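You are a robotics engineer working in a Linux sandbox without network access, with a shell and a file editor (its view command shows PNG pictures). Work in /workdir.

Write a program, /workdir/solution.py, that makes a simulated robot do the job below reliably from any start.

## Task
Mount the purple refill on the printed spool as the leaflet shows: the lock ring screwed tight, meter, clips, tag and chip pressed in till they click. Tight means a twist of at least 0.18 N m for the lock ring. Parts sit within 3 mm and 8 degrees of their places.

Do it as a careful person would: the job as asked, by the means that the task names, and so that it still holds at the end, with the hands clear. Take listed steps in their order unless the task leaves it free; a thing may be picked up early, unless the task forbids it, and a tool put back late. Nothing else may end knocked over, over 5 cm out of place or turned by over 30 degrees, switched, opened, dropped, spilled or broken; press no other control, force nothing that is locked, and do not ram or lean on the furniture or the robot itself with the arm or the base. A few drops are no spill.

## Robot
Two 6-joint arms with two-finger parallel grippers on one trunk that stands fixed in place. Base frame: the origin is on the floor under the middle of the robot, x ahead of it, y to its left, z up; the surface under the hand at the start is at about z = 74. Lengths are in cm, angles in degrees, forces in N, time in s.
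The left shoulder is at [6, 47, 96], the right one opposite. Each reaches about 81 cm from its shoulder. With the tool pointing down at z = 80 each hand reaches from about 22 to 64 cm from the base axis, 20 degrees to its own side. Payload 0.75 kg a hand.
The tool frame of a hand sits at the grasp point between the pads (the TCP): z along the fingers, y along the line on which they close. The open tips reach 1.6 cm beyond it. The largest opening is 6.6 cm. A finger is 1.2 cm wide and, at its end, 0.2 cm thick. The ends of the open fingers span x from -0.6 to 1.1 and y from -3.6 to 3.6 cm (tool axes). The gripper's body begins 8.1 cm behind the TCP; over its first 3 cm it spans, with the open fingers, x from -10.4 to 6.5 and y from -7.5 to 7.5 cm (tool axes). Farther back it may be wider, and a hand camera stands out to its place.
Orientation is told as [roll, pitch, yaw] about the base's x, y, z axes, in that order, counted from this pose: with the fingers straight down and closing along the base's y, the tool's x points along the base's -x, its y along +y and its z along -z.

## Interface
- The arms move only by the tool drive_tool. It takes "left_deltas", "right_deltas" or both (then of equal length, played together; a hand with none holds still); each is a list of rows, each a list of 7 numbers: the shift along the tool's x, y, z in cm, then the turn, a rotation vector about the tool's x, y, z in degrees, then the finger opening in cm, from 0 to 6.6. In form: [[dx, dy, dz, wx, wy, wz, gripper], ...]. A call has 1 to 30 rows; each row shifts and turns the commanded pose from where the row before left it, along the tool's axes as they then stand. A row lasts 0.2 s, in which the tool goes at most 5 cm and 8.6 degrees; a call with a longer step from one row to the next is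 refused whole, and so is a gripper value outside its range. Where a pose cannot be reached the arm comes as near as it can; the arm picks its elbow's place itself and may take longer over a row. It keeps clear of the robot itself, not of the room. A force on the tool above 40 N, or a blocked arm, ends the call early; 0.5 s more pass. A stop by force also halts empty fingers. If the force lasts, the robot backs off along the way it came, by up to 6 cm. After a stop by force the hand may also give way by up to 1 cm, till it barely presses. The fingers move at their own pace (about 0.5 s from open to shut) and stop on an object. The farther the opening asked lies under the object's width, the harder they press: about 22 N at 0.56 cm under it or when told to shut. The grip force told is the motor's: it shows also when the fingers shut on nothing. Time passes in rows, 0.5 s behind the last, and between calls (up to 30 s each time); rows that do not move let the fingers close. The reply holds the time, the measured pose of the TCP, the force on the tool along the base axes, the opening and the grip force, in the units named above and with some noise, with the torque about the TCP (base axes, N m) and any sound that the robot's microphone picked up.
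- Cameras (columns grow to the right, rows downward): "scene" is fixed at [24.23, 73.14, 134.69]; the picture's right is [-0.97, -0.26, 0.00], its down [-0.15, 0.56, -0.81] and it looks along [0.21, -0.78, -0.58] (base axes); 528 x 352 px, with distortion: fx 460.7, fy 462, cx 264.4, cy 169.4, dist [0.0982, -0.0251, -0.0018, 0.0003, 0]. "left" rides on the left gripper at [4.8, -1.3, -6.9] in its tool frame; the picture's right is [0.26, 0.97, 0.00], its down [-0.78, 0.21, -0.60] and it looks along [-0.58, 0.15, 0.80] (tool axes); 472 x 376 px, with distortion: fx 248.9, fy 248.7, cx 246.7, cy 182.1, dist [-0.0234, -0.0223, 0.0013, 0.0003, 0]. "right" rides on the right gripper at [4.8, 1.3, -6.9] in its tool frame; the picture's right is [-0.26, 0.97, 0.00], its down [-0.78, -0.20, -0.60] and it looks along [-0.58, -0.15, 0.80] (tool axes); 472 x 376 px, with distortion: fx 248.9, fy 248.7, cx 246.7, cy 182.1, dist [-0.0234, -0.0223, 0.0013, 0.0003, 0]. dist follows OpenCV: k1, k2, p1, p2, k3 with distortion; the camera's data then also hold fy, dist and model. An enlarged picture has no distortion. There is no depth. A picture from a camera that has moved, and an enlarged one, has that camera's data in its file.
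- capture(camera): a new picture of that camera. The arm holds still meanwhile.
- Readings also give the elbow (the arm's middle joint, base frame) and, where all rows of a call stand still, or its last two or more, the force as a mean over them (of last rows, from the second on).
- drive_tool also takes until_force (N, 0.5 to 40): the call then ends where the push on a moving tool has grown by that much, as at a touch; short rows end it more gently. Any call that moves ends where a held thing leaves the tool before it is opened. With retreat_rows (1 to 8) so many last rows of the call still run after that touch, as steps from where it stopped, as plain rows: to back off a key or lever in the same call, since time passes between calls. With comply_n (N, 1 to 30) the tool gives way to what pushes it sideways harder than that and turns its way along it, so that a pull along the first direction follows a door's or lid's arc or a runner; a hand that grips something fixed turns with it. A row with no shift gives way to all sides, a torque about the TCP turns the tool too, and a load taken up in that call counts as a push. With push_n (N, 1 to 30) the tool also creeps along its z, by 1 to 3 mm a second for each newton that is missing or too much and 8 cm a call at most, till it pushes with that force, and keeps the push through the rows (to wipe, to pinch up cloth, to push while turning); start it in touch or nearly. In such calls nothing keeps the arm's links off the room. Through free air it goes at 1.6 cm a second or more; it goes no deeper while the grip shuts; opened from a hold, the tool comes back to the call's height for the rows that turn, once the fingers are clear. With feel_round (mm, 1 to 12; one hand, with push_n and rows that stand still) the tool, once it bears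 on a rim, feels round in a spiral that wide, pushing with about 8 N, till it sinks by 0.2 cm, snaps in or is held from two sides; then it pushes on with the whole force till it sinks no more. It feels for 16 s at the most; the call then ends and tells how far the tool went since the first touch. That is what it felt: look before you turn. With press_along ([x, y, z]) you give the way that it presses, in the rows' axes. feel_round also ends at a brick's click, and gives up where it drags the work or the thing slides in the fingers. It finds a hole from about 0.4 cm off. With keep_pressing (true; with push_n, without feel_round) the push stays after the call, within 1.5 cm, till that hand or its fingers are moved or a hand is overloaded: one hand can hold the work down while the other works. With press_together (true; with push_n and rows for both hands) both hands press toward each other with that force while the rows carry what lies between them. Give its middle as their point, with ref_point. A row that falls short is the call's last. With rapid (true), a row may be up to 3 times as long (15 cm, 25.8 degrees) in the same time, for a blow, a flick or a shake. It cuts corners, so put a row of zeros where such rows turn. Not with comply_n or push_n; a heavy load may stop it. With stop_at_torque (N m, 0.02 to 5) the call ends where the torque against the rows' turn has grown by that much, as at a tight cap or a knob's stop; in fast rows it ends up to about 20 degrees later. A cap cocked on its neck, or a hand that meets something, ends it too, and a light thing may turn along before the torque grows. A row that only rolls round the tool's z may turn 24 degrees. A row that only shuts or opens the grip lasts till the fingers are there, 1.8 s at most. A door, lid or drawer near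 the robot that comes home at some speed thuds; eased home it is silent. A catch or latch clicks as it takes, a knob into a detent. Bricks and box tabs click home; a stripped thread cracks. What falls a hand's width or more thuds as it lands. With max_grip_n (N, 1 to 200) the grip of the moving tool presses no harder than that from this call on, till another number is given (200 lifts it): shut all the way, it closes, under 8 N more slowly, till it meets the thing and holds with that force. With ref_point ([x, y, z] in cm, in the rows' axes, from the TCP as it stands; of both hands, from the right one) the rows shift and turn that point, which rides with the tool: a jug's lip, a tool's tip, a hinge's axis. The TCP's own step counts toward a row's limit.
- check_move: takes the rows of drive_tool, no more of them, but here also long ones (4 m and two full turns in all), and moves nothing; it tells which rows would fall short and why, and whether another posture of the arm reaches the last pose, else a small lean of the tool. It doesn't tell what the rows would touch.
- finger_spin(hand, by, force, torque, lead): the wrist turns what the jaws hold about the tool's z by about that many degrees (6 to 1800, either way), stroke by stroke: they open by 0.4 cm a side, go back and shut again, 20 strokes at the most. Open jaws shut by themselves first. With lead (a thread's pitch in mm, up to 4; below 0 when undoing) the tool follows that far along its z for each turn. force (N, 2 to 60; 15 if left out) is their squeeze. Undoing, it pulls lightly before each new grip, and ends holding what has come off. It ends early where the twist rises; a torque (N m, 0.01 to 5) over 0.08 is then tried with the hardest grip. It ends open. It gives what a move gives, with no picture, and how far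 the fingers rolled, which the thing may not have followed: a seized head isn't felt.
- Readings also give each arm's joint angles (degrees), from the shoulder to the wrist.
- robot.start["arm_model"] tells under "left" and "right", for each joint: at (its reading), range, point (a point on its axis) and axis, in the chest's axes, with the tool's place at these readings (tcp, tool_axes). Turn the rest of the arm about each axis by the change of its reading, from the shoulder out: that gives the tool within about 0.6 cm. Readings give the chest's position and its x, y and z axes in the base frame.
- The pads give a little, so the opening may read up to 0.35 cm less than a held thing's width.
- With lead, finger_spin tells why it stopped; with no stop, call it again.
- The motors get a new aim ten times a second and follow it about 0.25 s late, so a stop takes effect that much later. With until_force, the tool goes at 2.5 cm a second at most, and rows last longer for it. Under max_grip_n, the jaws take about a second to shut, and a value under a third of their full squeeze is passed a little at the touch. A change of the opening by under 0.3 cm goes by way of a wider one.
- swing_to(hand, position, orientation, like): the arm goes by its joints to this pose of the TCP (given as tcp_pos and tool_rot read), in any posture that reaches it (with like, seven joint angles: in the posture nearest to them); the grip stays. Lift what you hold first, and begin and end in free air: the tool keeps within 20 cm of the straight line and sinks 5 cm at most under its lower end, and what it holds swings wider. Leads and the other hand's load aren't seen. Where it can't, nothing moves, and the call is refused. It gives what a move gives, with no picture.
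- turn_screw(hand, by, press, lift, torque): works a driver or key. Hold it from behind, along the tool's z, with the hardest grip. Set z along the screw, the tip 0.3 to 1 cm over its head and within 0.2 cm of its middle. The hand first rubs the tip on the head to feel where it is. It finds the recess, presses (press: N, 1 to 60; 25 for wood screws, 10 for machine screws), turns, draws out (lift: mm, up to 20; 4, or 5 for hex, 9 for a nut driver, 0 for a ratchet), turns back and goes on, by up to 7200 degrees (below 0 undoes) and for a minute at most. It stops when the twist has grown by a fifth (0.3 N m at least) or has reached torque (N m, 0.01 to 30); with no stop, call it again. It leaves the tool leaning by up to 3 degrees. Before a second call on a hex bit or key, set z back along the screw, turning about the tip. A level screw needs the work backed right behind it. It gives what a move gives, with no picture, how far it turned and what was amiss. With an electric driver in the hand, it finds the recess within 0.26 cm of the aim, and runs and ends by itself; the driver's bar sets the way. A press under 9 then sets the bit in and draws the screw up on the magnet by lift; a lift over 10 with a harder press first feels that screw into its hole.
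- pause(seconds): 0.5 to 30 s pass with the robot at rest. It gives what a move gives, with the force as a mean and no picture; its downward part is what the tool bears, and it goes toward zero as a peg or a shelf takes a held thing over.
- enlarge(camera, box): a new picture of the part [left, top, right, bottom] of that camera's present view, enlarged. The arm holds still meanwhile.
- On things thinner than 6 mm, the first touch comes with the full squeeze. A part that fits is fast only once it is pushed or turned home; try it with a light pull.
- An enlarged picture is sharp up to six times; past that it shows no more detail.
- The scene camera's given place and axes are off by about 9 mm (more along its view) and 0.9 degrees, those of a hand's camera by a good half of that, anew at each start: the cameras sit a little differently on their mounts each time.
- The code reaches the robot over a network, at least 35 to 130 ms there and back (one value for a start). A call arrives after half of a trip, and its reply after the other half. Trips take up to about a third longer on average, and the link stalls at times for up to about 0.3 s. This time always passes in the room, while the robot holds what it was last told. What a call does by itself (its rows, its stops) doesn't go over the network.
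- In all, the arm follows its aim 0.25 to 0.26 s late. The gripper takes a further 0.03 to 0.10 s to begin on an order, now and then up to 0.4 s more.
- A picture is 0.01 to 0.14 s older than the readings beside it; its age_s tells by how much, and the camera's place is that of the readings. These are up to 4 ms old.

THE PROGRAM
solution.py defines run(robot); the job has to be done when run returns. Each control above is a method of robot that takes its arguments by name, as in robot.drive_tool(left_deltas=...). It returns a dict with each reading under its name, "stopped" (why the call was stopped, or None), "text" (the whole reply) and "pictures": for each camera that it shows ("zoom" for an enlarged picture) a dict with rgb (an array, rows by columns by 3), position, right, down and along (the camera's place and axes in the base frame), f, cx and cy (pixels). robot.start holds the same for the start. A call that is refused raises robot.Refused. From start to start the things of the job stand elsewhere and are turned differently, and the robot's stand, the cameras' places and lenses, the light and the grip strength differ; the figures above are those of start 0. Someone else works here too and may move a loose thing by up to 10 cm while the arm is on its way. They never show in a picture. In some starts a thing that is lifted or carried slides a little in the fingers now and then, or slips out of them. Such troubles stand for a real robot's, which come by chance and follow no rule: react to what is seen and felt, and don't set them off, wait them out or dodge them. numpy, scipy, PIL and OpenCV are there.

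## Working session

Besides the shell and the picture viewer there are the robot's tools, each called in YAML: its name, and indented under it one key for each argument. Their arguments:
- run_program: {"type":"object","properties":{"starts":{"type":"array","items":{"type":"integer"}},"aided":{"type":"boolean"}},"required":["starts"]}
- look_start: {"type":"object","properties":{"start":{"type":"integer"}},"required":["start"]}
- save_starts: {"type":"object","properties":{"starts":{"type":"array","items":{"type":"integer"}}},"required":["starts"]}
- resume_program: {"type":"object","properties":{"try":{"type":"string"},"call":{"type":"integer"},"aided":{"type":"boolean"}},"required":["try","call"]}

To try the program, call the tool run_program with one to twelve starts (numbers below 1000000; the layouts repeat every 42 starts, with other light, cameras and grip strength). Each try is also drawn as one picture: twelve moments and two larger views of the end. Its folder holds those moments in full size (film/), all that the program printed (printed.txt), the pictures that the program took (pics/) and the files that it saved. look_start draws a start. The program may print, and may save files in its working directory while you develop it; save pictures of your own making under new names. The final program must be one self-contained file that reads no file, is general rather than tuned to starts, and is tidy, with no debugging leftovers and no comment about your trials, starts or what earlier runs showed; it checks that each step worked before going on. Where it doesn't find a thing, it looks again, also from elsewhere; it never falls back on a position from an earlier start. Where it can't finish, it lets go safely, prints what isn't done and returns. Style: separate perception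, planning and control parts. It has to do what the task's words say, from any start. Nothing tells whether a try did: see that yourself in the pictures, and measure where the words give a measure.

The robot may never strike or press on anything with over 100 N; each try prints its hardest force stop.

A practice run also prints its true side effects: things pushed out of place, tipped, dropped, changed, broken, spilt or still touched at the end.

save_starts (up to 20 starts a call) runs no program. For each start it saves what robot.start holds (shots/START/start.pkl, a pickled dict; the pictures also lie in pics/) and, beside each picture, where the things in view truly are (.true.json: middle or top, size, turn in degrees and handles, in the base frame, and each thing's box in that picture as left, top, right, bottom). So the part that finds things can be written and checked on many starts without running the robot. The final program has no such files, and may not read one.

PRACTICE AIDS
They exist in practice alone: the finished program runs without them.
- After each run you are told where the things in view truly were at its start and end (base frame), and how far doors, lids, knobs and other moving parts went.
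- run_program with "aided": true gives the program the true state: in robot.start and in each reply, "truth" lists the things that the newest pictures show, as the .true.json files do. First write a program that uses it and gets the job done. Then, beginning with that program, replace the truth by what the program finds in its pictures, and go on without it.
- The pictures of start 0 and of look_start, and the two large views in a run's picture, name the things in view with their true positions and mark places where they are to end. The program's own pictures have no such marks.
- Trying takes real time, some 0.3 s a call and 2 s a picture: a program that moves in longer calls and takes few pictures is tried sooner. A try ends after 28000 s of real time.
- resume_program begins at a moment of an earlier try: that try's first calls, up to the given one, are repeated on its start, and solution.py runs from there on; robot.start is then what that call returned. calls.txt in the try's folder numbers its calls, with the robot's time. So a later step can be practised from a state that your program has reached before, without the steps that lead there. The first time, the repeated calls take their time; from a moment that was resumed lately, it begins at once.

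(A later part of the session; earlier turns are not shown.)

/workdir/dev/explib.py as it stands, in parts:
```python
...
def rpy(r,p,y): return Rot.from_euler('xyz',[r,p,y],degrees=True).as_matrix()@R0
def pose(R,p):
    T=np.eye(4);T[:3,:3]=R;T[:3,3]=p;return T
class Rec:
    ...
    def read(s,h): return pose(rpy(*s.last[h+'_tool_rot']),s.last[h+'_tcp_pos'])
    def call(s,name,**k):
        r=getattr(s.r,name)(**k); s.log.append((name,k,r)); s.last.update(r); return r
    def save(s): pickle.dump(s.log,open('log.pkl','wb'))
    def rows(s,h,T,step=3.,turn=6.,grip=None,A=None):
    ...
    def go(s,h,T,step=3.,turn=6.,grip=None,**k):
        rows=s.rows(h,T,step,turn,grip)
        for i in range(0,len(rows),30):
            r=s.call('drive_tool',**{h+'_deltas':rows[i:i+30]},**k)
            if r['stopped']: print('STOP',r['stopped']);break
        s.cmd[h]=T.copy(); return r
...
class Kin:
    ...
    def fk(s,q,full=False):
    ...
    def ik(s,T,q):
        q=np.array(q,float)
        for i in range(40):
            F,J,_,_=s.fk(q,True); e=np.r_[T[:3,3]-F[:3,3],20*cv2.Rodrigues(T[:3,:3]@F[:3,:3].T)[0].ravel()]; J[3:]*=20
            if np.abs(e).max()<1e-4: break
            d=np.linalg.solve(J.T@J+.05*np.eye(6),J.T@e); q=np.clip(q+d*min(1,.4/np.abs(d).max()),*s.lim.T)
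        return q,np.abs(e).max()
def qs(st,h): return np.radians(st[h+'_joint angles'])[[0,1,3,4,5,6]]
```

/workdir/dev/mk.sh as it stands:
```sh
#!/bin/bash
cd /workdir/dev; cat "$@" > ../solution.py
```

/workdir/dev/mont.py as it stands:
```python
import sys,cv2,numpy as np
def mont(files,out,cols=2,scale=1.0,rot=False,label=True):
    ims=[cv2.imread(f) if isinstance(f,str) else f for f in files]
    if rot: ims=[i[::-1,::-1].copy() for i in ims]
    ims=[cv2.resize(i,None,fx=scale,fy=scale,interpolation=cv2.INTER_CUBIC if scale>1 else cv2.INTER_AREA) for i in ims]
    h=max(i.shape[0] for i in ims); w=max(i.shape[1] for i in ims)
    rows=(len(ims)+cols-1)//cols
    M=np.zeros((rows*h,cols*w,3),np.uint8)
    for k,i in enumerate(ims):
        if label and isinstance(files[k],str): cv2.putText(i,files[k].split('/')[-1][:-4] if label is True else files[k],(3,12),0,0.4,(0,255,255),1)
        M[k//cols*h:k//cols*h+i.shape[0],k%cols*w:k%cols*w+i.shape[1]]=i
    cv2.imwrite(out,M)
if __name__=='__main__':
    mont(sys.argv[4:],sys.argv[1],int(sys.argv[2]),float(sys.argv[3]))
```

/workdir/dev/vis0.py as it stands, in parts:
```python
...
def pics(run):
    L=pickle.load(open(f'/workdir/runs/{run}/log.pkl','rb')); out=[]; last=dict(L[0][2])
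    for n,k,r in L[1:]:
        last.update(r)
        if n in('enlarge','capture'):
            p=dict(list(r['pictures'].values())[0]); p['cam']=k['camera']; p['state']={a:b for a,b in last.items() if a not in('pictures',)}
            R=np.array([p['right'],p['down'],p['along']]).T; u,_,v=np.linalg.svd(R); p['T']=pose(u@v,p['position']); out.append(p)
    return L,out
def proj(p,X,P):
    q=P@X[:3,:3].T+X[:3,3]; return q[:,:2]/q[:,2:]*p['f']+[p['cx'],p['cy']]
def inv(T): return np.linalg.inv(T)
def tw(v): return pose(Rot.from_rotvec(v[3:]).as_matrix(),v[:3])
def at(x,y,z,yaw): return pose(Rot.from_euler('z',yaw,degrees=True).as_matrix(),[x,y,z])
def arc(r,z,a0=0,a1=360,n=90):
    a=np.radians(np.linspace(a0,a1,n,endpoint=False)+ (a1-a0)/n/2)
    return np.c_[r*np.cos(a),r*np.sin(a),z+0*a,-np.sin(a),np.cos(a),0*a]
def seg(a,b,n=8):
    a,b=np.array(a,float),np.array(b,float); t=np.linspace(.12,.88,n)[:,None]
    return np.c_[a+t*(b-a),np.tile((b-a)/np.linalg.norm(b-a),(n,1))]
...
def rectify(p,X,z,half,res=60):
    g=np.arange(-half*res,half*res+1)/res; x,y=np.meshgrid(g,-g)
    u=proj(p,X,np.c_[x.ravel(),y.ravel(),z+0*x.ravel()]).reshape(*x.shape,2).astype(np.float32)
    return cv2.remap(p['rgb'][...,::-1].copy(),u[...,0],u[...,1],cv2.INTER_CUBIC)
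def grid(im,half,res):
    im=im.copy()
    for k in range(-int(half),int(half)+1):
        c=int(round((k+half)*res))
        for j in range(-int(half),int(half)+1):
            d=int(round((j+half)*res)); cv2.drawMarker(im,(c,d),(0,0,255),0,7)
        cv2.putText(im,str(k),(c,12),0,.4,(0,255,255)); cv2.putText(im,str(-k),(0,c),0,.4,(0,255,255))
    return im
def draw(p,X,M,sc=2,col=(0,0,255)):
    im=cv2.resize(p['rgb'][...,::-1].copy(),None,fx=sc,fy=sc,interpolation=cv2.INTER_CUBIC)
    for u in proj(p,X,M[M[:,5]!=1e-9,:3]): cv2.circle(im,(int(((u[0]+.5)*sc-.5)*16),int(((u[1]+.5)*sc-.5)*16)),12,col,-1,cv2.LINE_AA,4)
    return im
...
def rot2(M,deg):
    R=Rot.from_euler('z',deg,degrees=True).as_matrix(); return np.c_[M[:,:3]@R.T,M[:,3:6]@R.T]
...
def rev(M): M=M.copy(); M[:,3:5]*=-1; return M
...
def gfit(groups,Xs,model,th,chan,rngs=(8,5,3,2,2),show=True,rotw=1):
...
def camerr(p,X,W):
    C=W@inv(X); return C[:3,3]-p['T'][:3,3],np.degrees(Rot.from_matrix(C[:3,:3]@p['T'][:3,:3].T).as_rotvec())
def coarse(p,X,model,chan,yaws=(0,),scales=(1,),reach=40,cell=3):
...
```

View /tmp/a.png

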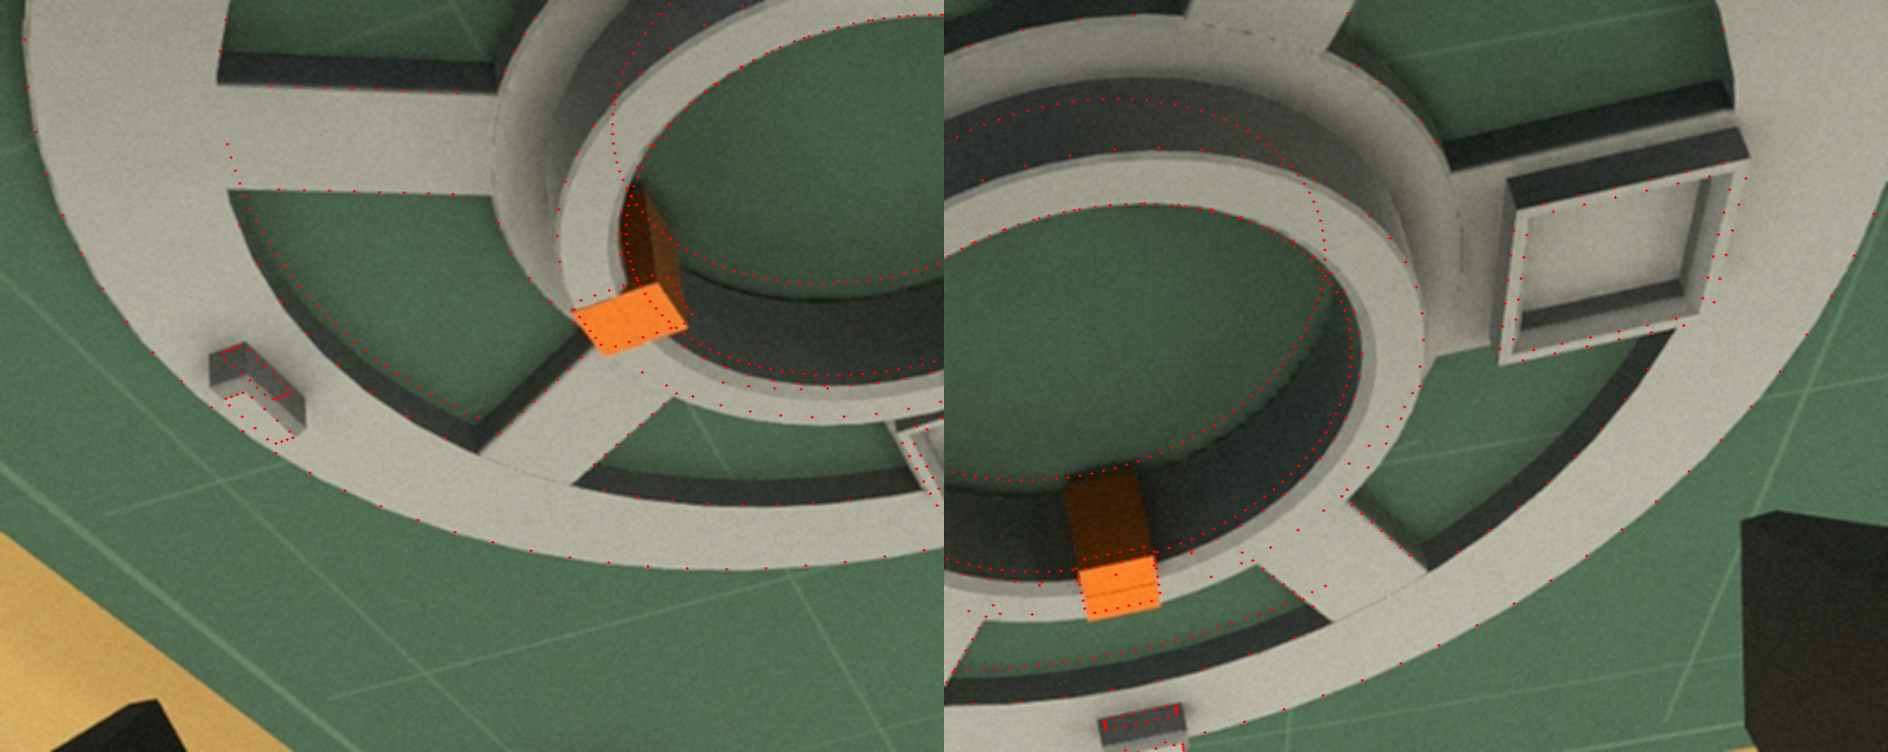

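```bash
cd /workdir/dev && cat > m3.py <<'E'
from vis0 import *
from mont import mont
L,P=pics('005_start2'); L2,Q=pics('006_start2')
W=at(39,1.2,74,-90)
def hide(M,X,r,z0,z1):
    c=inv(X)[:3,3]; M=M.copy(); hid=np.zeros(len(M),bool)
    for z in np.linspace(z0,z1,12):
        t=(z-M[:,2])/(c[2]-M[:,2]); q=M[:,:2]+t[:,None]*(c[:2]-M[:,:2]); hid|=(t>1e-3)&(np.hypot(*q.T)<r)
    M[hid,5]=1e-9; return M
def base(X):
    h=.35; M=[arc(6.9,h)]
    for a0,a1 in((-22,22),(38,82),(98,142),(158,202),(218,245),(295,322)):
        M+=[rev(arc(5.51,h,a0,a1,8)),arc(3.35,h,a0+5,a1-5,5)]
    for a in(30,90,150,210,330):
        M+=[rot2(seg([3.4,-.59,h],[5.3,-.59,h]),a),rot2(seg([5.3,.59,h],[3.4,.59,h]),a)]
    M+=[seg([-1.75,-3.2,h],[-1.75,-5.2,h]),seg([1.75,-5.2,h],[1.75,-3.2,h])]
    return hide(np.concatenate(M),X,2.5,0,7.1)
groups=[Q[8:10],Q[10:12],Q[44:46],[P[9]],[P[15]],[P[16]]]
Xs=[coarse(g[0],inv(g[0]['T'])@W,base,grey,(-6,-3,0,3,6),(.94,.97,1,1.03),60)[0][1] for g in groups]
Xs,_=gfit([g[:1] for g in groups],Xs,lambda t,X:base(X),{},grey,rngs=(8,4,3,2))
def model(t,X): return np.r_[base(X),arc(t['ro'],t['H'],20,340,48),rev(arc(t['ri'],t['H'],20,340,48))]
if __name__=='__main__':
  Xs,th=gfit(groups,Xs,model,dict(ro=2.15,ri=1.98,H=7.1),grey,rngs=(6,4,3,2))
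  for g,X in zip(groups,Xs): print(*camerr(g[0],X,W))
  ex=np.r_[arc(2.5,4.7),arc(2.2,4.7),arc(2.5,.35)]
  mont([draw(groups[0][1],Xs[0],np.r_[model(th,Xs[0]),ex],1.5),draw(groups[2][1],Xs[2],np.r_[model(th,Xs[2]),ex],1.5),draw(groups[1][0],Xs[1],np.r_[model(th,Xs[1]),ex],1.5),
    grid(rectify(groups[0][1],Xs[0],th['H'],2.8,100),2.8,100),grid(rectify(groups[3][0],Xs[3],th['H'],2.8,100),2.8,100),grid(rectify(groups[5][0],Xs[5],.35,7,40),7,40)],'/tmp/a.png',3)
E
python3 m3.py
```

```text
med 0.101 {}
med 0.15 {'ro': 2.153, 'ri': 1.979, 'H': 7.013}
[ 0.11  0.54 -0.88] [ 0.6   1.77 -1.93]
[ 0.95 -0.01 -0.9 ] [-0.2   1.08 -2.92]
[0.49 0.56 0.48] [-1.19  0.2   0.33]
[ 0.27 -0.23 -0.98] [-0.35  1.21 -1.83]
[0.31 0.62 0.58] [-1.28  0.41 -0.06]
[0.61 0.11 0.5 ] [-1.39  0.52 -0.07]
```

View /tmp/a.png

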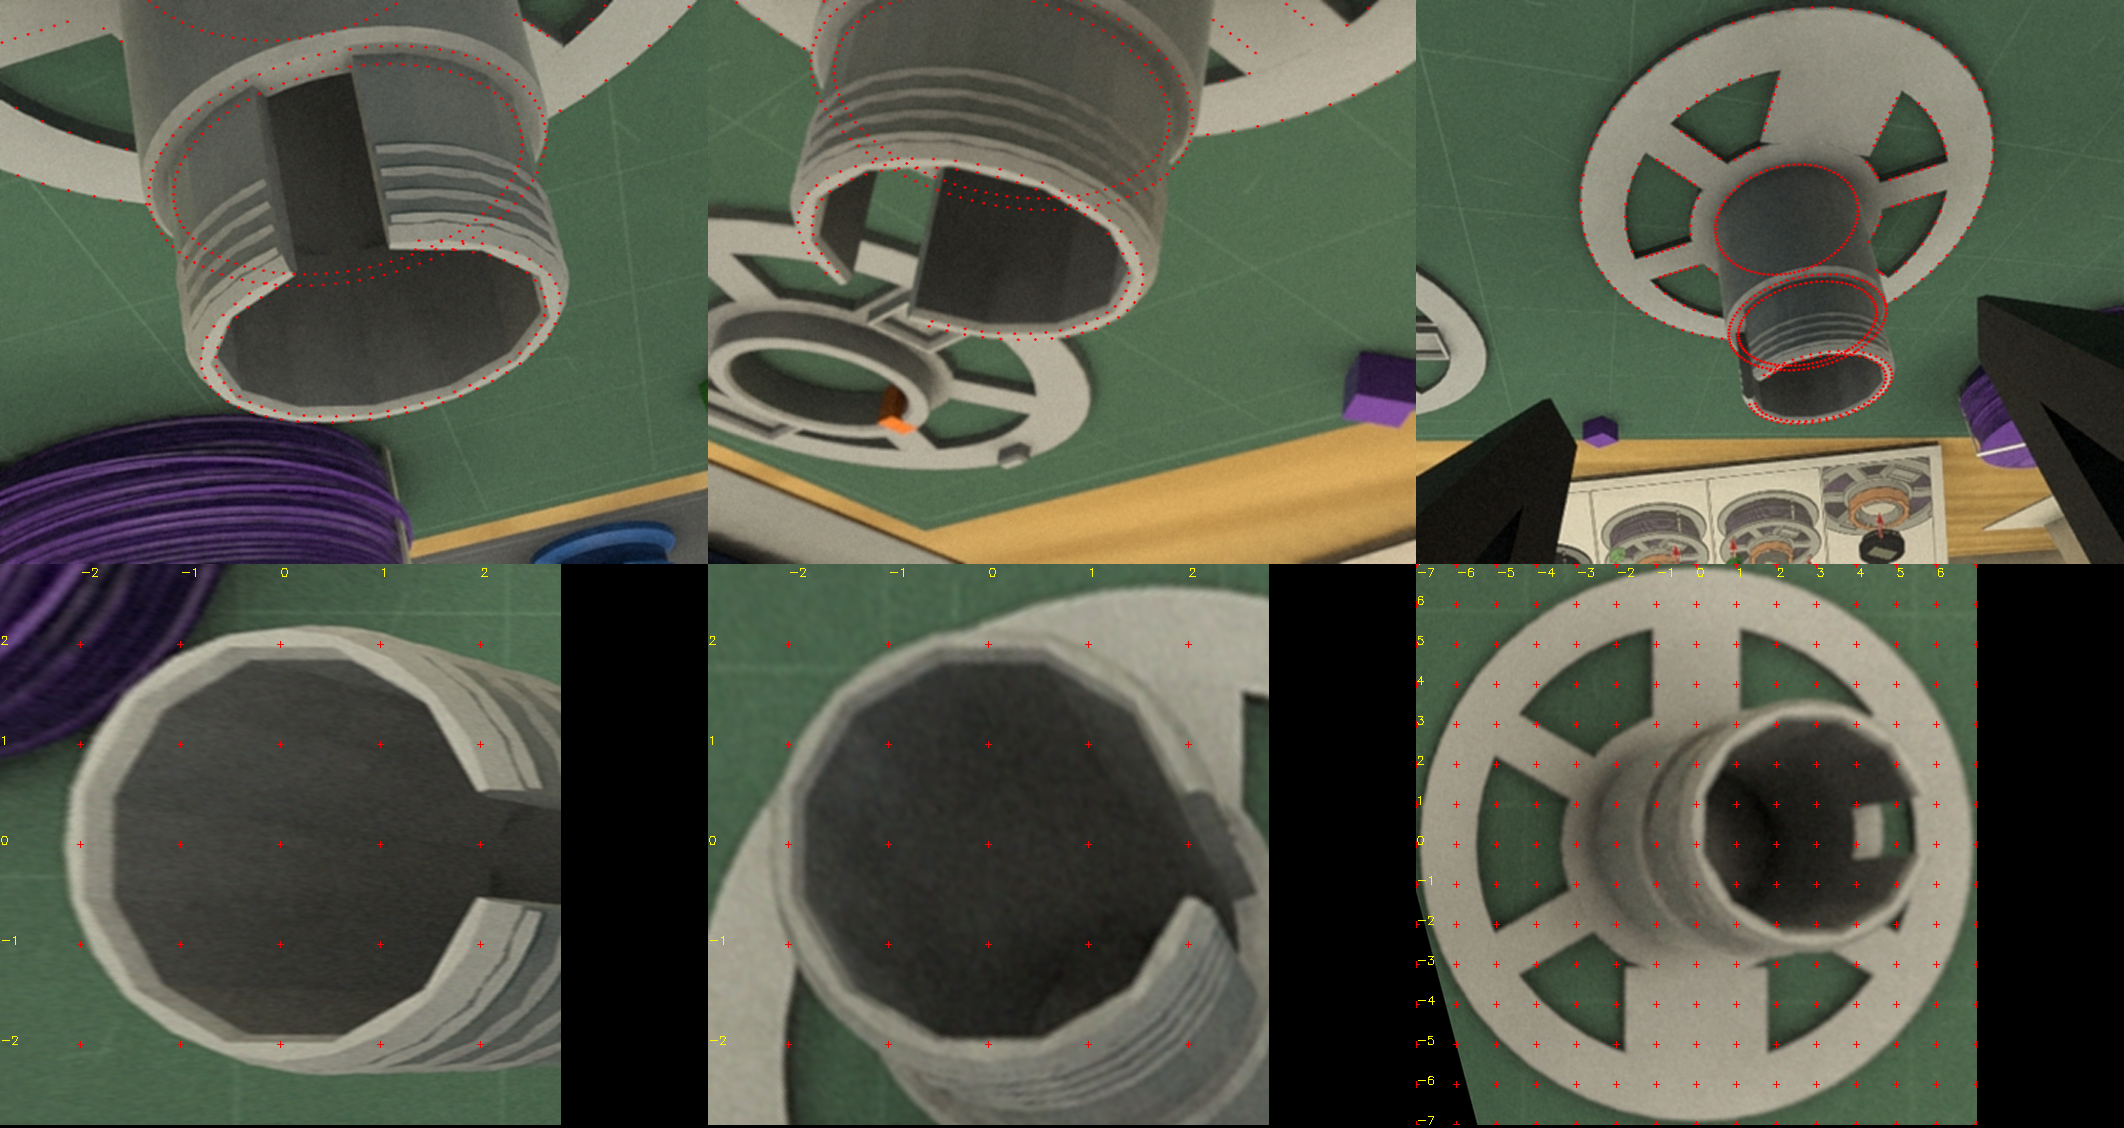

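```bash
cd /workdir/dev && cat > m4.py <<'E'
from vis0 import *
from m3 import hide
L,P=pics('005_start2'); L2,Q=pics('006_start2')
def plate(h=.35):
    M=[arc(6.9,h)]
    for a0,a1 in((-22,22),(38,72),(108,142),(158,202),(218,245),(295,322)):
        M+=[rev(arc(5.51,h,a0,a1,8)),arc(3.35,h,a0+5,a1-5,5)]
    for a in(30,150,210,330):
        M+=[rot2(seg([3.4,-.59,h],[5.3,-.59,h]),a),rot2(seg([5.3,.59,h],[3.4,.59,h]),a)]
    M+=[seg([-1.78,-3.2,h],[-1.78,-5.2,h]),seg([1.78,-5.2,h],[1.78,-3.2,h]),seg([1.09,3.2,h],[1.09,5.3,h]),seg([-1.09,5.3,h],[-1.09,3.2,h])]
    return np.concatenate(M)
PL=plate()
hub=lambda X: np.r_[hide(PL,X,2.5,0,7.05),arc(2.15,7.02,20,340,30),rev(arc(1.97,7.02,20,340,30))]
fl=lambda X: np.r_[hide(PL,X,2.85,0,1.15),arc(2.84,1.08,15,345,50),rev(arc(2.32,1.08,15,345,50))]
WH=at(39,1.2,74,-90);WF=at(47.2,-16.8,74,4)
D=[]
for p,k in [(q,'f') for q in P[2:6]+[Q[0],Q[4]]+Q[12:30]]+[(q,'h') for q in [P[9],Q[8],Q[10]]+Q[30:42]]:
    W,m=(WF,fl) if k=='f' else (WH,hub)
    c=coarse(p,inv(p['T'])@W,m,grey,(-6,-3,0,3,6),(.94,.97,1,1.03),70)[0]
    X=gfit([[p]],[c[1]],lambda t,X:m(X),{},grey,rngs=(8,4,3,2),show=False)[0][0]
    D.append((k,p['state'],p['T'],X)); print(k,round(c[0],2),*camerr(p,X,W),p['state']['right_joint angles'])
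pickle.dump((L[0][2],D),open('/tmp/m4.pkl','wb'))
E
time python3 m4.py
```

```text
med 0.101 {}
f 0.94 [ 0.22 -0.33 -1.  ] [-0.17  1.4  -1.31] [38.7, 32.2, 0.0, 76.9, 0.2, 71.5, 38.4]
f 0.91 [ 0.22 -0.25 -1.04] [ 0.29  1.08 -1.39] [35.9, 32.0, 0.0, 79.5, 0.0, 69.7, -24.0]
f 0.88 [ 0.15 -0.14 -1.2 ] [ 0.83  1.19 -1.29] [33.5, 33.8, 0.0, 74.3, 0.0, 72.1, -86.7]
f 0.95 [-0.01 -0.48 -0.88] [-0.05  1.   -0.82] [36.3, 52.2, 0.0, 41.2, 1.4, 101.6, 6.4]
f 0.79 [ 1.   -0.42 -0.95] [-0.1   0.71 -2.36] [48.5, 20.3, 0.0, 115.0, -44.6, 26.9, 76.0]
f 0.87 [ 0.31  0.61 -0.88] [ 1.23  1.36 -1.22] [18.3, 28.4, 0.0, 100.2, 39.9, 48.2, -98.3]
f 0.93 [-0.04 -0.15 -1.25] [ 0.93  1.42 -0.98] [30.9, 47.7, 0.0, 43.0, 2.7, 96.4, -118.8]
f 0.87 [ 0.04 -0.34 -1.13] [ 0.74  1.11 -1.33] [36.9, 46.9, 0.0, 59.8, -2.3, 81.5, -88.1]
f 0.93 [ 0.35  0.08 -1.19] [ 0.96  1.34 -1.35] [29.7, 17.4, 0.0, 99.5, 6.9, 51.9, -74.2]
f 0.93 [ 0.27 -0.38 -1.17] [ 0.43  1.03 -1.1 ] [38.7, 30.6, 0.0, 65.5, -5.1, 88.3, -36.2]
f 0.93 [ 0.56 -0.43 -1.09] [ 0.23  1.06 -1.57] [46.4, 14.9, 0.0, 97.7, -13.6, 60.7, 2.0]
f 0.93 [ 0.29 -0.45 -0.98] [-0.02  1.09 -1.43] [41.4, 35.3, 0.0, 75.3, -7.3, 70.9, 18.6]
f 0.93 [ 0.29 -0.02 -0.95] [-0.03  1.64 -1.28] [31.6, 26.7, 0.0, 90.2, 11.3, 57.2, 25.8]
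f 0.9 [ 0.06 -0.52 -0.92] [-0.18  1.47 -1.18] [39.5, 46.4, 0.0, 56.4, -3.2, 85.3, 64.9]
f 0.93 [ 0.35 -0.41 -1.12] [-0.13  1.92 -1.46] [43.0, 27.4, 0.0, 81.4, -5.4, 65.4, 95.2]
f 0.93 [ 0.02 -0.55 -1.09] [-0.21  1.69 -0.81] [42.7, 47.2, 0.0, 36.1, -2.0, 101.9, 92.6]
f 0.93 [ 0.21 -0.46 -1.04] [-0.24  1.57 -1.25] [42.2, 33.8, 0.0, 68.5, -2.9, 79.3, 67.8]
f 0.94 [ 0.18 -0.31 -1.  ] [-0.13  1.54 -1.08] [36.0, 32.6, 0.0, 69.5, 4.2, 81.1, 35.4]
f 0.93 [ 0.1  -0.34 -0.96] [-0.03  1.24 -0.96] [34.8, 40.9, 0.0, 57.8, 4.1, 89.5, 9.6]
f 0.93 [ 0.16  0.04 -1.03] [ 0.21  1.16 -1.25] [29.4, 26.6, 0.0, 83.3, 9.8, 69.9, -23.9]
f 0.95 [-0.18  0.26 -0.91] [ 0.42  1.   -0.66] [15.6, 48.6, 0.0, 44.3, 22.7, 104.0, -56.9]
f 0.88 [ 0.08  0.19 -1.06] [ 0.89  1.33 -1.28] [26.0, 34.5, 0.0, 83.5, 17.8, 61.3, -82.0]
f 0.87 [-0.01 -0.14 -1.16] [ 0.83  1.23 -1.18] [31.9, 43.2, 0.0, 59.4, 4.0, 83.7, -93.4]
f 0.88 [ 0.   -0.02 -1.2 ] [ 0.94  1.57 -1.2 ] [29.9, 40.4, 0.0, 65.2, 6.5, 77.9, -121.6]
h 0.78 [ 0.28 -0.23 -0.97] [-0.37  1.24 -1.82] [56.2, 40.9, 0.0, 58.0, -0.2, 81.3, 17.9]
h 0.77 [ 0.12  0.54 -0.85] [ 0.56  1.72 -1.84] [42.8, 26.5, 0.0, 96.7, 34.1, 40.9, -70.6]
h 0.71 [ 0.96 -0.01 -0.86] [-0.27  1.13 -2.85] [67.1, 25.0, 0.0, 99.4, -32.4, 35.5, 60.5]
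h 0.79 [ 0.19 -0.2  -1.25] [ 0.61  1.67 -1.63] [51.4, 43.4, 0.0, 47.7, -0.6, 84.4, -98.9]
h 0.81 [-0.03  0.09 -1.01] [ 0.48  1.59 -1.73] [45.6, 43.4, 0.0, 60.6, 16.1, 71.7, -83.9]
h 0.83 [ 0.03  0.38 -1.02] [ 0.52  1.6  -1.8 ] [41.1, 24.0, 0.0, 87.5, 21.9, 57.6, -68.9]
h 0.77 [ 0.41 -0.26 -1.12] [ 0.18  1.09 -1.93] [56.6, 31.9, 0.0, 65.1, -10.7, 77.7, -13.4]
h 0.75 [ 0.4  -0.26 -1.11] [ 0.16  1.08 -1.94] [56.7, 32.0, 0.0, 65.0, -10.7, 77.7, -13.3]
h 0.75 [ 0.59  0.07 -0.93] [-0.05  1.39 -2.39] [58.4, 30.1, 0.0, 87.6, -7.9, 41.1, 7.1]
h 0.76 [ 1.22 -0.32 -0.8 ] [-0.14  0.81 -2.7 ] [83.4, 31.5, 0.0, 81.4, -39.9, 69.3, 69.6]
h 0.78 [ 0.94 -0.29 -0.97] [-0.42  1.31 -2.57] [71.8, 31.2, 0.0, 78.8, -24.9, 62.4, 77.4]
h 0.77 [ 0.75 -0.29 -0.98] [-0.47  1.44 -2.32] [67.1, 36.3, 0.0, 68.0, -16.8, 68.4, 77.0]
h 0.77 [ 1.09 -0.12 -1.  ] [-0.52  1.48 -2.57] [78.6, 17.7, 0.0, 89.4, -27.2, 60.8, 92.1]
h 0.69 [ 1.33 -0.16 -0.79] [ 0.07  0.75 -3.02] [79.7, 26.0, 0.0, 97.6, -52.7, 50.8, 91.3]
h 0.77 [ 1.04 -0.23 -0.87] [-0.06  0.91 -2.59] [74.0, 30.0, 0.0, 84.5, -34.3, 58.0, 45.0]
real	0m20.899s
user	0m22.582s
sys	0m0.258s
```

```bash
cd /workdir/dev && cat > m5.py <<'E'
from vis0 import *
S,D=pickle.load(open('/tmp/m4.pkl','rb'))
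h='right';K=Kin(S,h)
WH=at(39,1.2,74,-90);WF=at(47.2,-16.8,74,4)
def rd(st): return pose(rpy(*st[h+'_tool_rot']),st[h+'_tcp_pos'])
E=[];Ms=[]
for k,st,C,X in D:
    F=K.fk(qs(st,h)); T=rd(st); E.append(np.r_[T[:3,3]-F[:3,3],np.degrees(Rot.from_matrix(T[:3,:3]@F[:3,:3].T).as_rotvec())]); M=inv(T)@C; Ms.append(np.r_[M[:3,3],np.degrees(Rot.from_matrix(M[:3,:3]).as_rotvec())])
print('fk vs read',np.mean(E,0),np.std(E,0)); print('mount',np.round(np.mean(Ms,0),3).tolist(),np.std(Ms,0))
def fit(use,show=True):
    def res(v,raw=False):
        out=[]
        for k,st,C,X in D:
            q=qs(st,h); T,J,P,A=K.fk(q,True)
            g=np.array([0,0,-1.])
            com=(T@[-1.5,0,-13,1])[:3]
            tq=np.array([A[j]@np.cross(com-P[j],g) for j in range(6)])/50
            dq=np.radians(v[:6]+v[6:12]*tq*use['sag'])
            Dl=K.fk(q+dq)@inv(T)
            Ct=Dl@C@tw(np.r_[v[12:15],np.radians(v[15:18])])
            o=v[18:21] if k=='f' else v[21:24]
            W=(WF if k=='f' else WH).copy(); W[:2,3]+=o[:2]; W=W@at(0,0,0,o[2])
            W=tw(np.r_[0,0,v[24],np.radians(v[25:27]),0]*use['base'])@W
            O=Ct@X; out.append(np.r_[O[:3,3]-W[:3,3],np.degrees(Rot.from_matrix(O[:3,:3]@W[:3,:3].T).as_rotvec())])
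        out=np.array(out)
        if raw: return out
        return np.r_[(out/[.03,.03,.03,.1,.1,.1]).ravel(),v[:6]/2,v[6:12]/2,v[12:15]/.4,v[15:18]/.4,v[18:24]/np.array([.03,.03,.3]*2),v[24:]/.5]
    s=least_squares(res,np.zeros(27)); v=s.x
    print(use,'off',v[:6],'sag',v[6:12],'mount',v[12:18],'obj',v[18:24],'base',v[24:]); r=res(v,True); print('  std',r.std(0).round(3).tolist()); return r
fit(dict(sag=0,base=0)); r=fit(dict(sag=1,base=0)); fit(dict(sag=1,base=1)); print(r)
E
python3 m5.py
```

```text
fk vs read [-0.01 -0.01 -0.03 -0.01  0.02 -0.01] [0.03 0.03 0.02 0.05 0.05 0.06]
mount [4.776, 1.242, -6.931, -25.658, -33.429, 100.884] [0.04 0.02 0.02 0.06 0.05 0.04]
{'sag': 0, 'base': 0} off [-0.63  0.03 -0.11  1.24  1.03  1.13] sag [-0.  0.  0. -0.  0. -0.] mount [-0.13 -0.59  1.01 -0.22 -0.31 -0.2 ] obj [-0.11 -0.07 -0.85 -0.04 -0.06 -0.14] base [0. 0. 0.]
  std [0.035, 0.019, 0.042, 0.076, 0.068, 0.031]
{'sag': 1, 'base': 0} off [-0.63  0.34 -0.23  1.24  1.06  1.14] sag [-0.   -0.24  0.02 -0.08  0.59  1.14] mount [-0.12 -0.59  1.01 -0.22 -0.32 -0.19] obj [-0.08 -0.05 -0.87 -0.03 -0.03 -0.16] base [0. 0. 0.]
  std [0.035, 0.02, 0.041, 0.072, 0.071, 0.029]
{'sag': 1, 'base': 1} off [-0.32 -0.16 -0.09  1.14  0.89  1.02] sag [-0.   -0.08  0.57  1.53  0.46 -0.11] mount [-0.12 -0.69  1.09 -0.34 -0.33 -0.22] obj [-0.    0.02 -0.41  0.   -0.02  0.3 ] base [-0.23 -0.03 -0.23]
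  std [0.026, 0.019, 0.031, 0.043, 0.051, 0.025]
[[ 0.   -0.01  0.    0.05 -0.04 -0.02]
 [-0.01  0.02 -0.03 -0.06 -0.05  0.02]
 [-0.03 -0.01 -0.01 -0.08 -0.05 -0.03]
 [-0.01  0.02 -0.06 -0.05  0.01 -0.  ]
 [ 0.05 -0.05 -0.03  0.05 -0.07 -0.03]
 [ 0.04 -0.02  0.01 -0.02  0.01 -0.  ]
 [-0.03 -0.01  0.04 -0.09 -0.14  0.04]
 [-0.07  0.02 -0.06 -0.14 -0.07  0.01]
 [ 0.01 -0.05  0.02 -0.12 -0.06 -0.04]
 [-0.05  0.01  0.06 -0.09 -0.08  0.  ]
 [-0.05 -0.03  0.02 -0.13 -0.08 -0.05]
 [ 0.01  0.   -0.03 -0.04 -0.04 -0.04]
 [ 0.04 -0.   -0.01  0.13 -0.07 -0.02]
 [ 0.03 -0.02 -0.04 -0.01 -0.09 -0.04]
 [ 0.02 -0.01  0.03  0.1  -0.2   0.  ]
 [-0.02  0.02  0.06  0.08 -0.05 -0.01]
 [-0.02  0.01  0.03  0.07 -0.07 -0.  ]
 [-0.01  0.02  0.04  0.04 -0.13  0.01]
 [-0.01  0.04  0.01 -0.01 -0.08 -0.  ]
 [-0.    0.    0.04  0.12  0.06  0.04]
 [ 0.04 -0.    0.11  0.09  0.06  0.08]
 [ 0.04  0.03  0.   -0.1  -0.04 -0.02]
 [-0.03  0.01 -0.01 -0.12 -0.07  0.01]
 [-0.03 -0.02 -0.01 -0.07 -0.19  0.01]
 [ 0.02  0.01 -0.02  0.01 -0.05 -0.01]
 [ 0.06  0.01 -0.02  0.02  0.02 -0.03]
 [ 0.06 -0.01 -0.08  0.04 -0.17 -0.02]
 [ 0.   -0.01 -0.   -0.09 -0.16 -0.02]
 [-0.03  0.04 -0.04 -0.06 -0.02  0.02]
 [ 0.01 -0.01  0.05 -0.01  0.02  0.02]
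 [ 0.02  0.    0.03 -0.1  -0.02 -0.03]
 [ 0.03  0.01  0.02 -0.08 -0.01 -0.01]
 [ 0.02 -0.   -0.08 -0.05 -0.08 -0.01]
 [-0.07 -0.02 -0.01 -0.02 -0.2   0.02]
 [-0.02  0.01 -0.01  0.02 -0.19  0.02]
 [-0.   -0.03 -0.04  0.02 -0.11  0.01]
 [-0.08 -0.01  0.02  0.02 -0.19  0.03]
 [-0.01 -0.   -0.01  0.01 -0.16  0.04]
 [-0.04 -0.02 -0.05 -0.03 -0.17 -0.06]]
```

```bash
cd /workdir/dev
cat > m6.py <<'E'
from vis0 import *
from mont import mont
L,P=pics('005_start2')
ims=[]
for p in P[10:15]:
    g=cv2.GaussianBlur(p['rgb'].astype(np.float32).mean(2),(0,0),.7); G=cv2.resize(g,None,fx=4,fy=4,interpolation=cv2.INTER_CUBIC)
    m=(G<(g[20:60].mean()+28)/2).astype(np.uint8); m[4*250:]=0
    cs,_=cv2.findContours(m,cv2.RETR_EXTERNAL,cv2.CHAIN_APPROX_NONE)
    print(p['state']['right_opening'],p['f'],p['cx'],p['cy'])
    for c in cs:
        if cv2.contourArea(c)>5000:
            a=(cv2.approxPolyDP(c,4,True)[:,0]+.5)/4-.5; print('  ',[tuple(x.round(1).tolist()) for x in a if x[1]<235])
    im=(np.clip(p['rgb'][...,::-1]/255.,0,1)**.45*255).astype(np.uint8); ims.append(im[90:376])
mont([ims[1],ims[2],ims[3],ims[4]],'/tmp/a.png',2,1.8)
E
python3 m6.py
```

```text
6.6 439.0 255.8 210.7
   [(471.4, 228.1), (461.9, 223.6), (449.1, 223.4), (445.1, 225.1), (411.1, 228.4), (403.9, 230.9), (378.4, 233.1)]
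   [(122.6, 218.4), (102.6, 183.4), (97.1, 183.4)]
   [(433.6, 104.1), (430.9, 105.6), (431.6, 150.9), (471.4, 224.4), (471.4, 107.6), (441.4, 103.1)]
4.48 439.0 255.8 210.7
   [(167.1, 208.4), (149.6, 172.4), (144.1, 172.4)]
   [(471.4, 137.1), (379.6, 116.6), (373.6, 118.4), (377.4, 162.6), (400.9, 216.4), (403.9, 228.1), (368.6, 233.1)]
3.0 439.0 255.8 210.7
   [(184.4, 164.4), (176.6, 165.1), (200.1, 202.1)]
   [(333.1, 127.9), (340.1, 171.6), (358.1, 220.1), (471.4, 164.9), (341.1, 126.1)]
1.4 439.0 255.8 210.7
   [(222.1, 155.4), (216.4, 155.4), (236.1, 194.1)]
   [(291.6, 138.1), (301.4, 179.9), (471.4, 205.1), (299.9, 136.1)]
0.0 439.0 255.8 210.7
   [(471.4, 225.4), (464.6, 224.1), (460.1, 221.1), (455.1, 220.9), (439.1, 223.9), (428.4, 224.1), (417.4, 227.1), (405.4, 226.9), (263.6, 148.9), (261.4, 145.6), (256.6, 145.4), (251.1, 147.1), (248.6, 151.9)]
```

View /tmp/a.png

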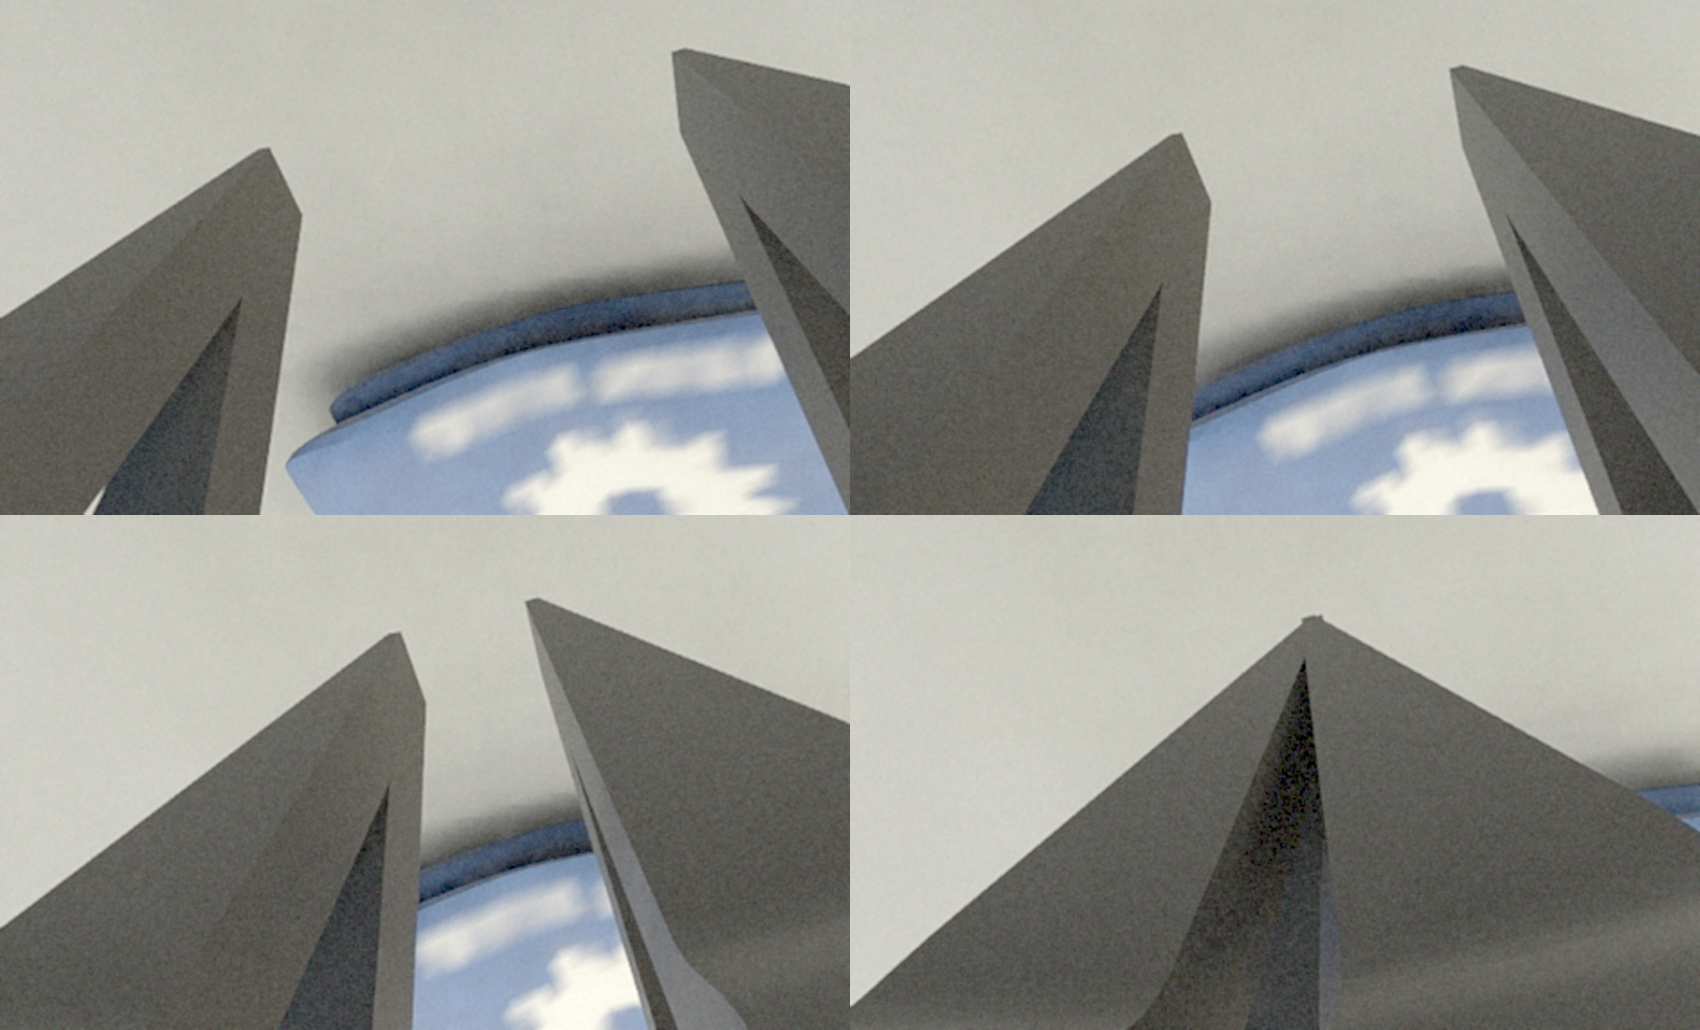

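```bash
cd /workdir/dev && cat > m7.py <<'E'
from vis0 import *
p=dict(f=439.,cx=255.8,cy=210.7)
op=[6.6,4.48,3.0,1.4]
obs={('-','A'):[(102.9,183),(149.8,172),(184.6,163.9),(222.3,155)],('-','B'):[(123,218.4),(167.4,208.4),(200.4,202),(236.4,194.1)],
 ('+','A'):[(430.6,105.3),(373.3,118.1),(332.8,127.6),(291.3,137.8)],('+','B'):[(431.3,150.9),(377.1,162.6),(339.8,171.6),(301.1,179.9)]}
M=pose(Rot.from_rotvec(np.radians([-25.658,-33.429,100.884])).as_matrix(),[4.776,1.242,-6.931])
print(M)
def res(v):
    out=[]; Mx=M@tw(np.r_[-.13,-.59,1.01,np.radians([-.22,-.31,-.2])]); d=np.array([v[12],1,v[13]])
    for i,(k,u) in enumerate(obs.items()):
        s=1 if k[0]=='+' else -1
        out.append((proj(p,inv(Mx),np.array([v[3*i:3*i+3]+d*s*o/2 for o in op]))-u).ravel())
    return np.concatenate(out)
s=least_squares(res,np.r_[[.5,0,1.6]*4,0,0]); print(s.x[:12].reshape(4,3),np.degrees(s.x[12:]),s.fun)
E
python3 m7.py
```

```text
[[-0.26 -0.78 -0.58  4.78]
 [ 0.97 -0.21 -0.15  1.24]
 [ 0.   -0.6   0.8  -6.93]
 [ 0.    0.    0.    1.  ]]
[[ 0.63 -0.05  1.94]
 [-0.34 -0.04  1.92]
 [ 0.75 -0.02  1.76]
 [-0.24 -0.03  1.77]] [-0.62  1.11] [-0.24 -0.02  0.46 -0.11 -0.17  0.02 -0.04  0.11 -0.23  0.28  0.56  0.37 -0.06 -0.34 -0.26 -0.29  0.33 -0.37 -0.73  0.46  0.26  0.19  0.13 -0.29  0.11  0.19
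 -0.16  0.44  0.18 -0.45 -0.13 -0.2 ]
```

```bash
cd /workdir/dev && cat > e4.py <<'E'
def run(robot):
    s=Rec(robot); rng=np.random.default_rng(1); H=('left','right')
    K={h:Kin(robot.start,h) for h in H}; data=[]
    try:
        for pos in ({'left':[36,22,88],'right':[44,-8,90]},):
            q={}
            for h in H:
                T=pose(rpy(0,0,0),pos[h]); s.go(h,T); q[h]=K[h].ik(T,qs(s.last,h))[0]
            v={h:np.zeros(6) for h in H}
            for i in range(70):
                a={}
                for h in H:
                    new=np.clip(v[h]+rng.normal(0,.5 if i%3 else .25,6),-1.8,1.8); v[h]=new
                    T=K[h].fk(q[h]+np.radians(new)); r=s.rows(h,T,5,8); s.cmd[h]=T
                    a[h+'_deltas']=r+([[0,0,0,0,0,0,6.6]]*2 if i>=35 else [])
                s.call('drive_tool',**a)
                data.append({h:(v[h].copy(),np.degrees(K[h].ik(s.read(h),q[h])[0]-q[h]),s.last[h+'_ft_force']) for h in H})
        pickle.dump(data,open('d.pkl','wb'))
    finally: s.save()
E
./mk.sh explib.py e4.py
```

```text
(no output)
```

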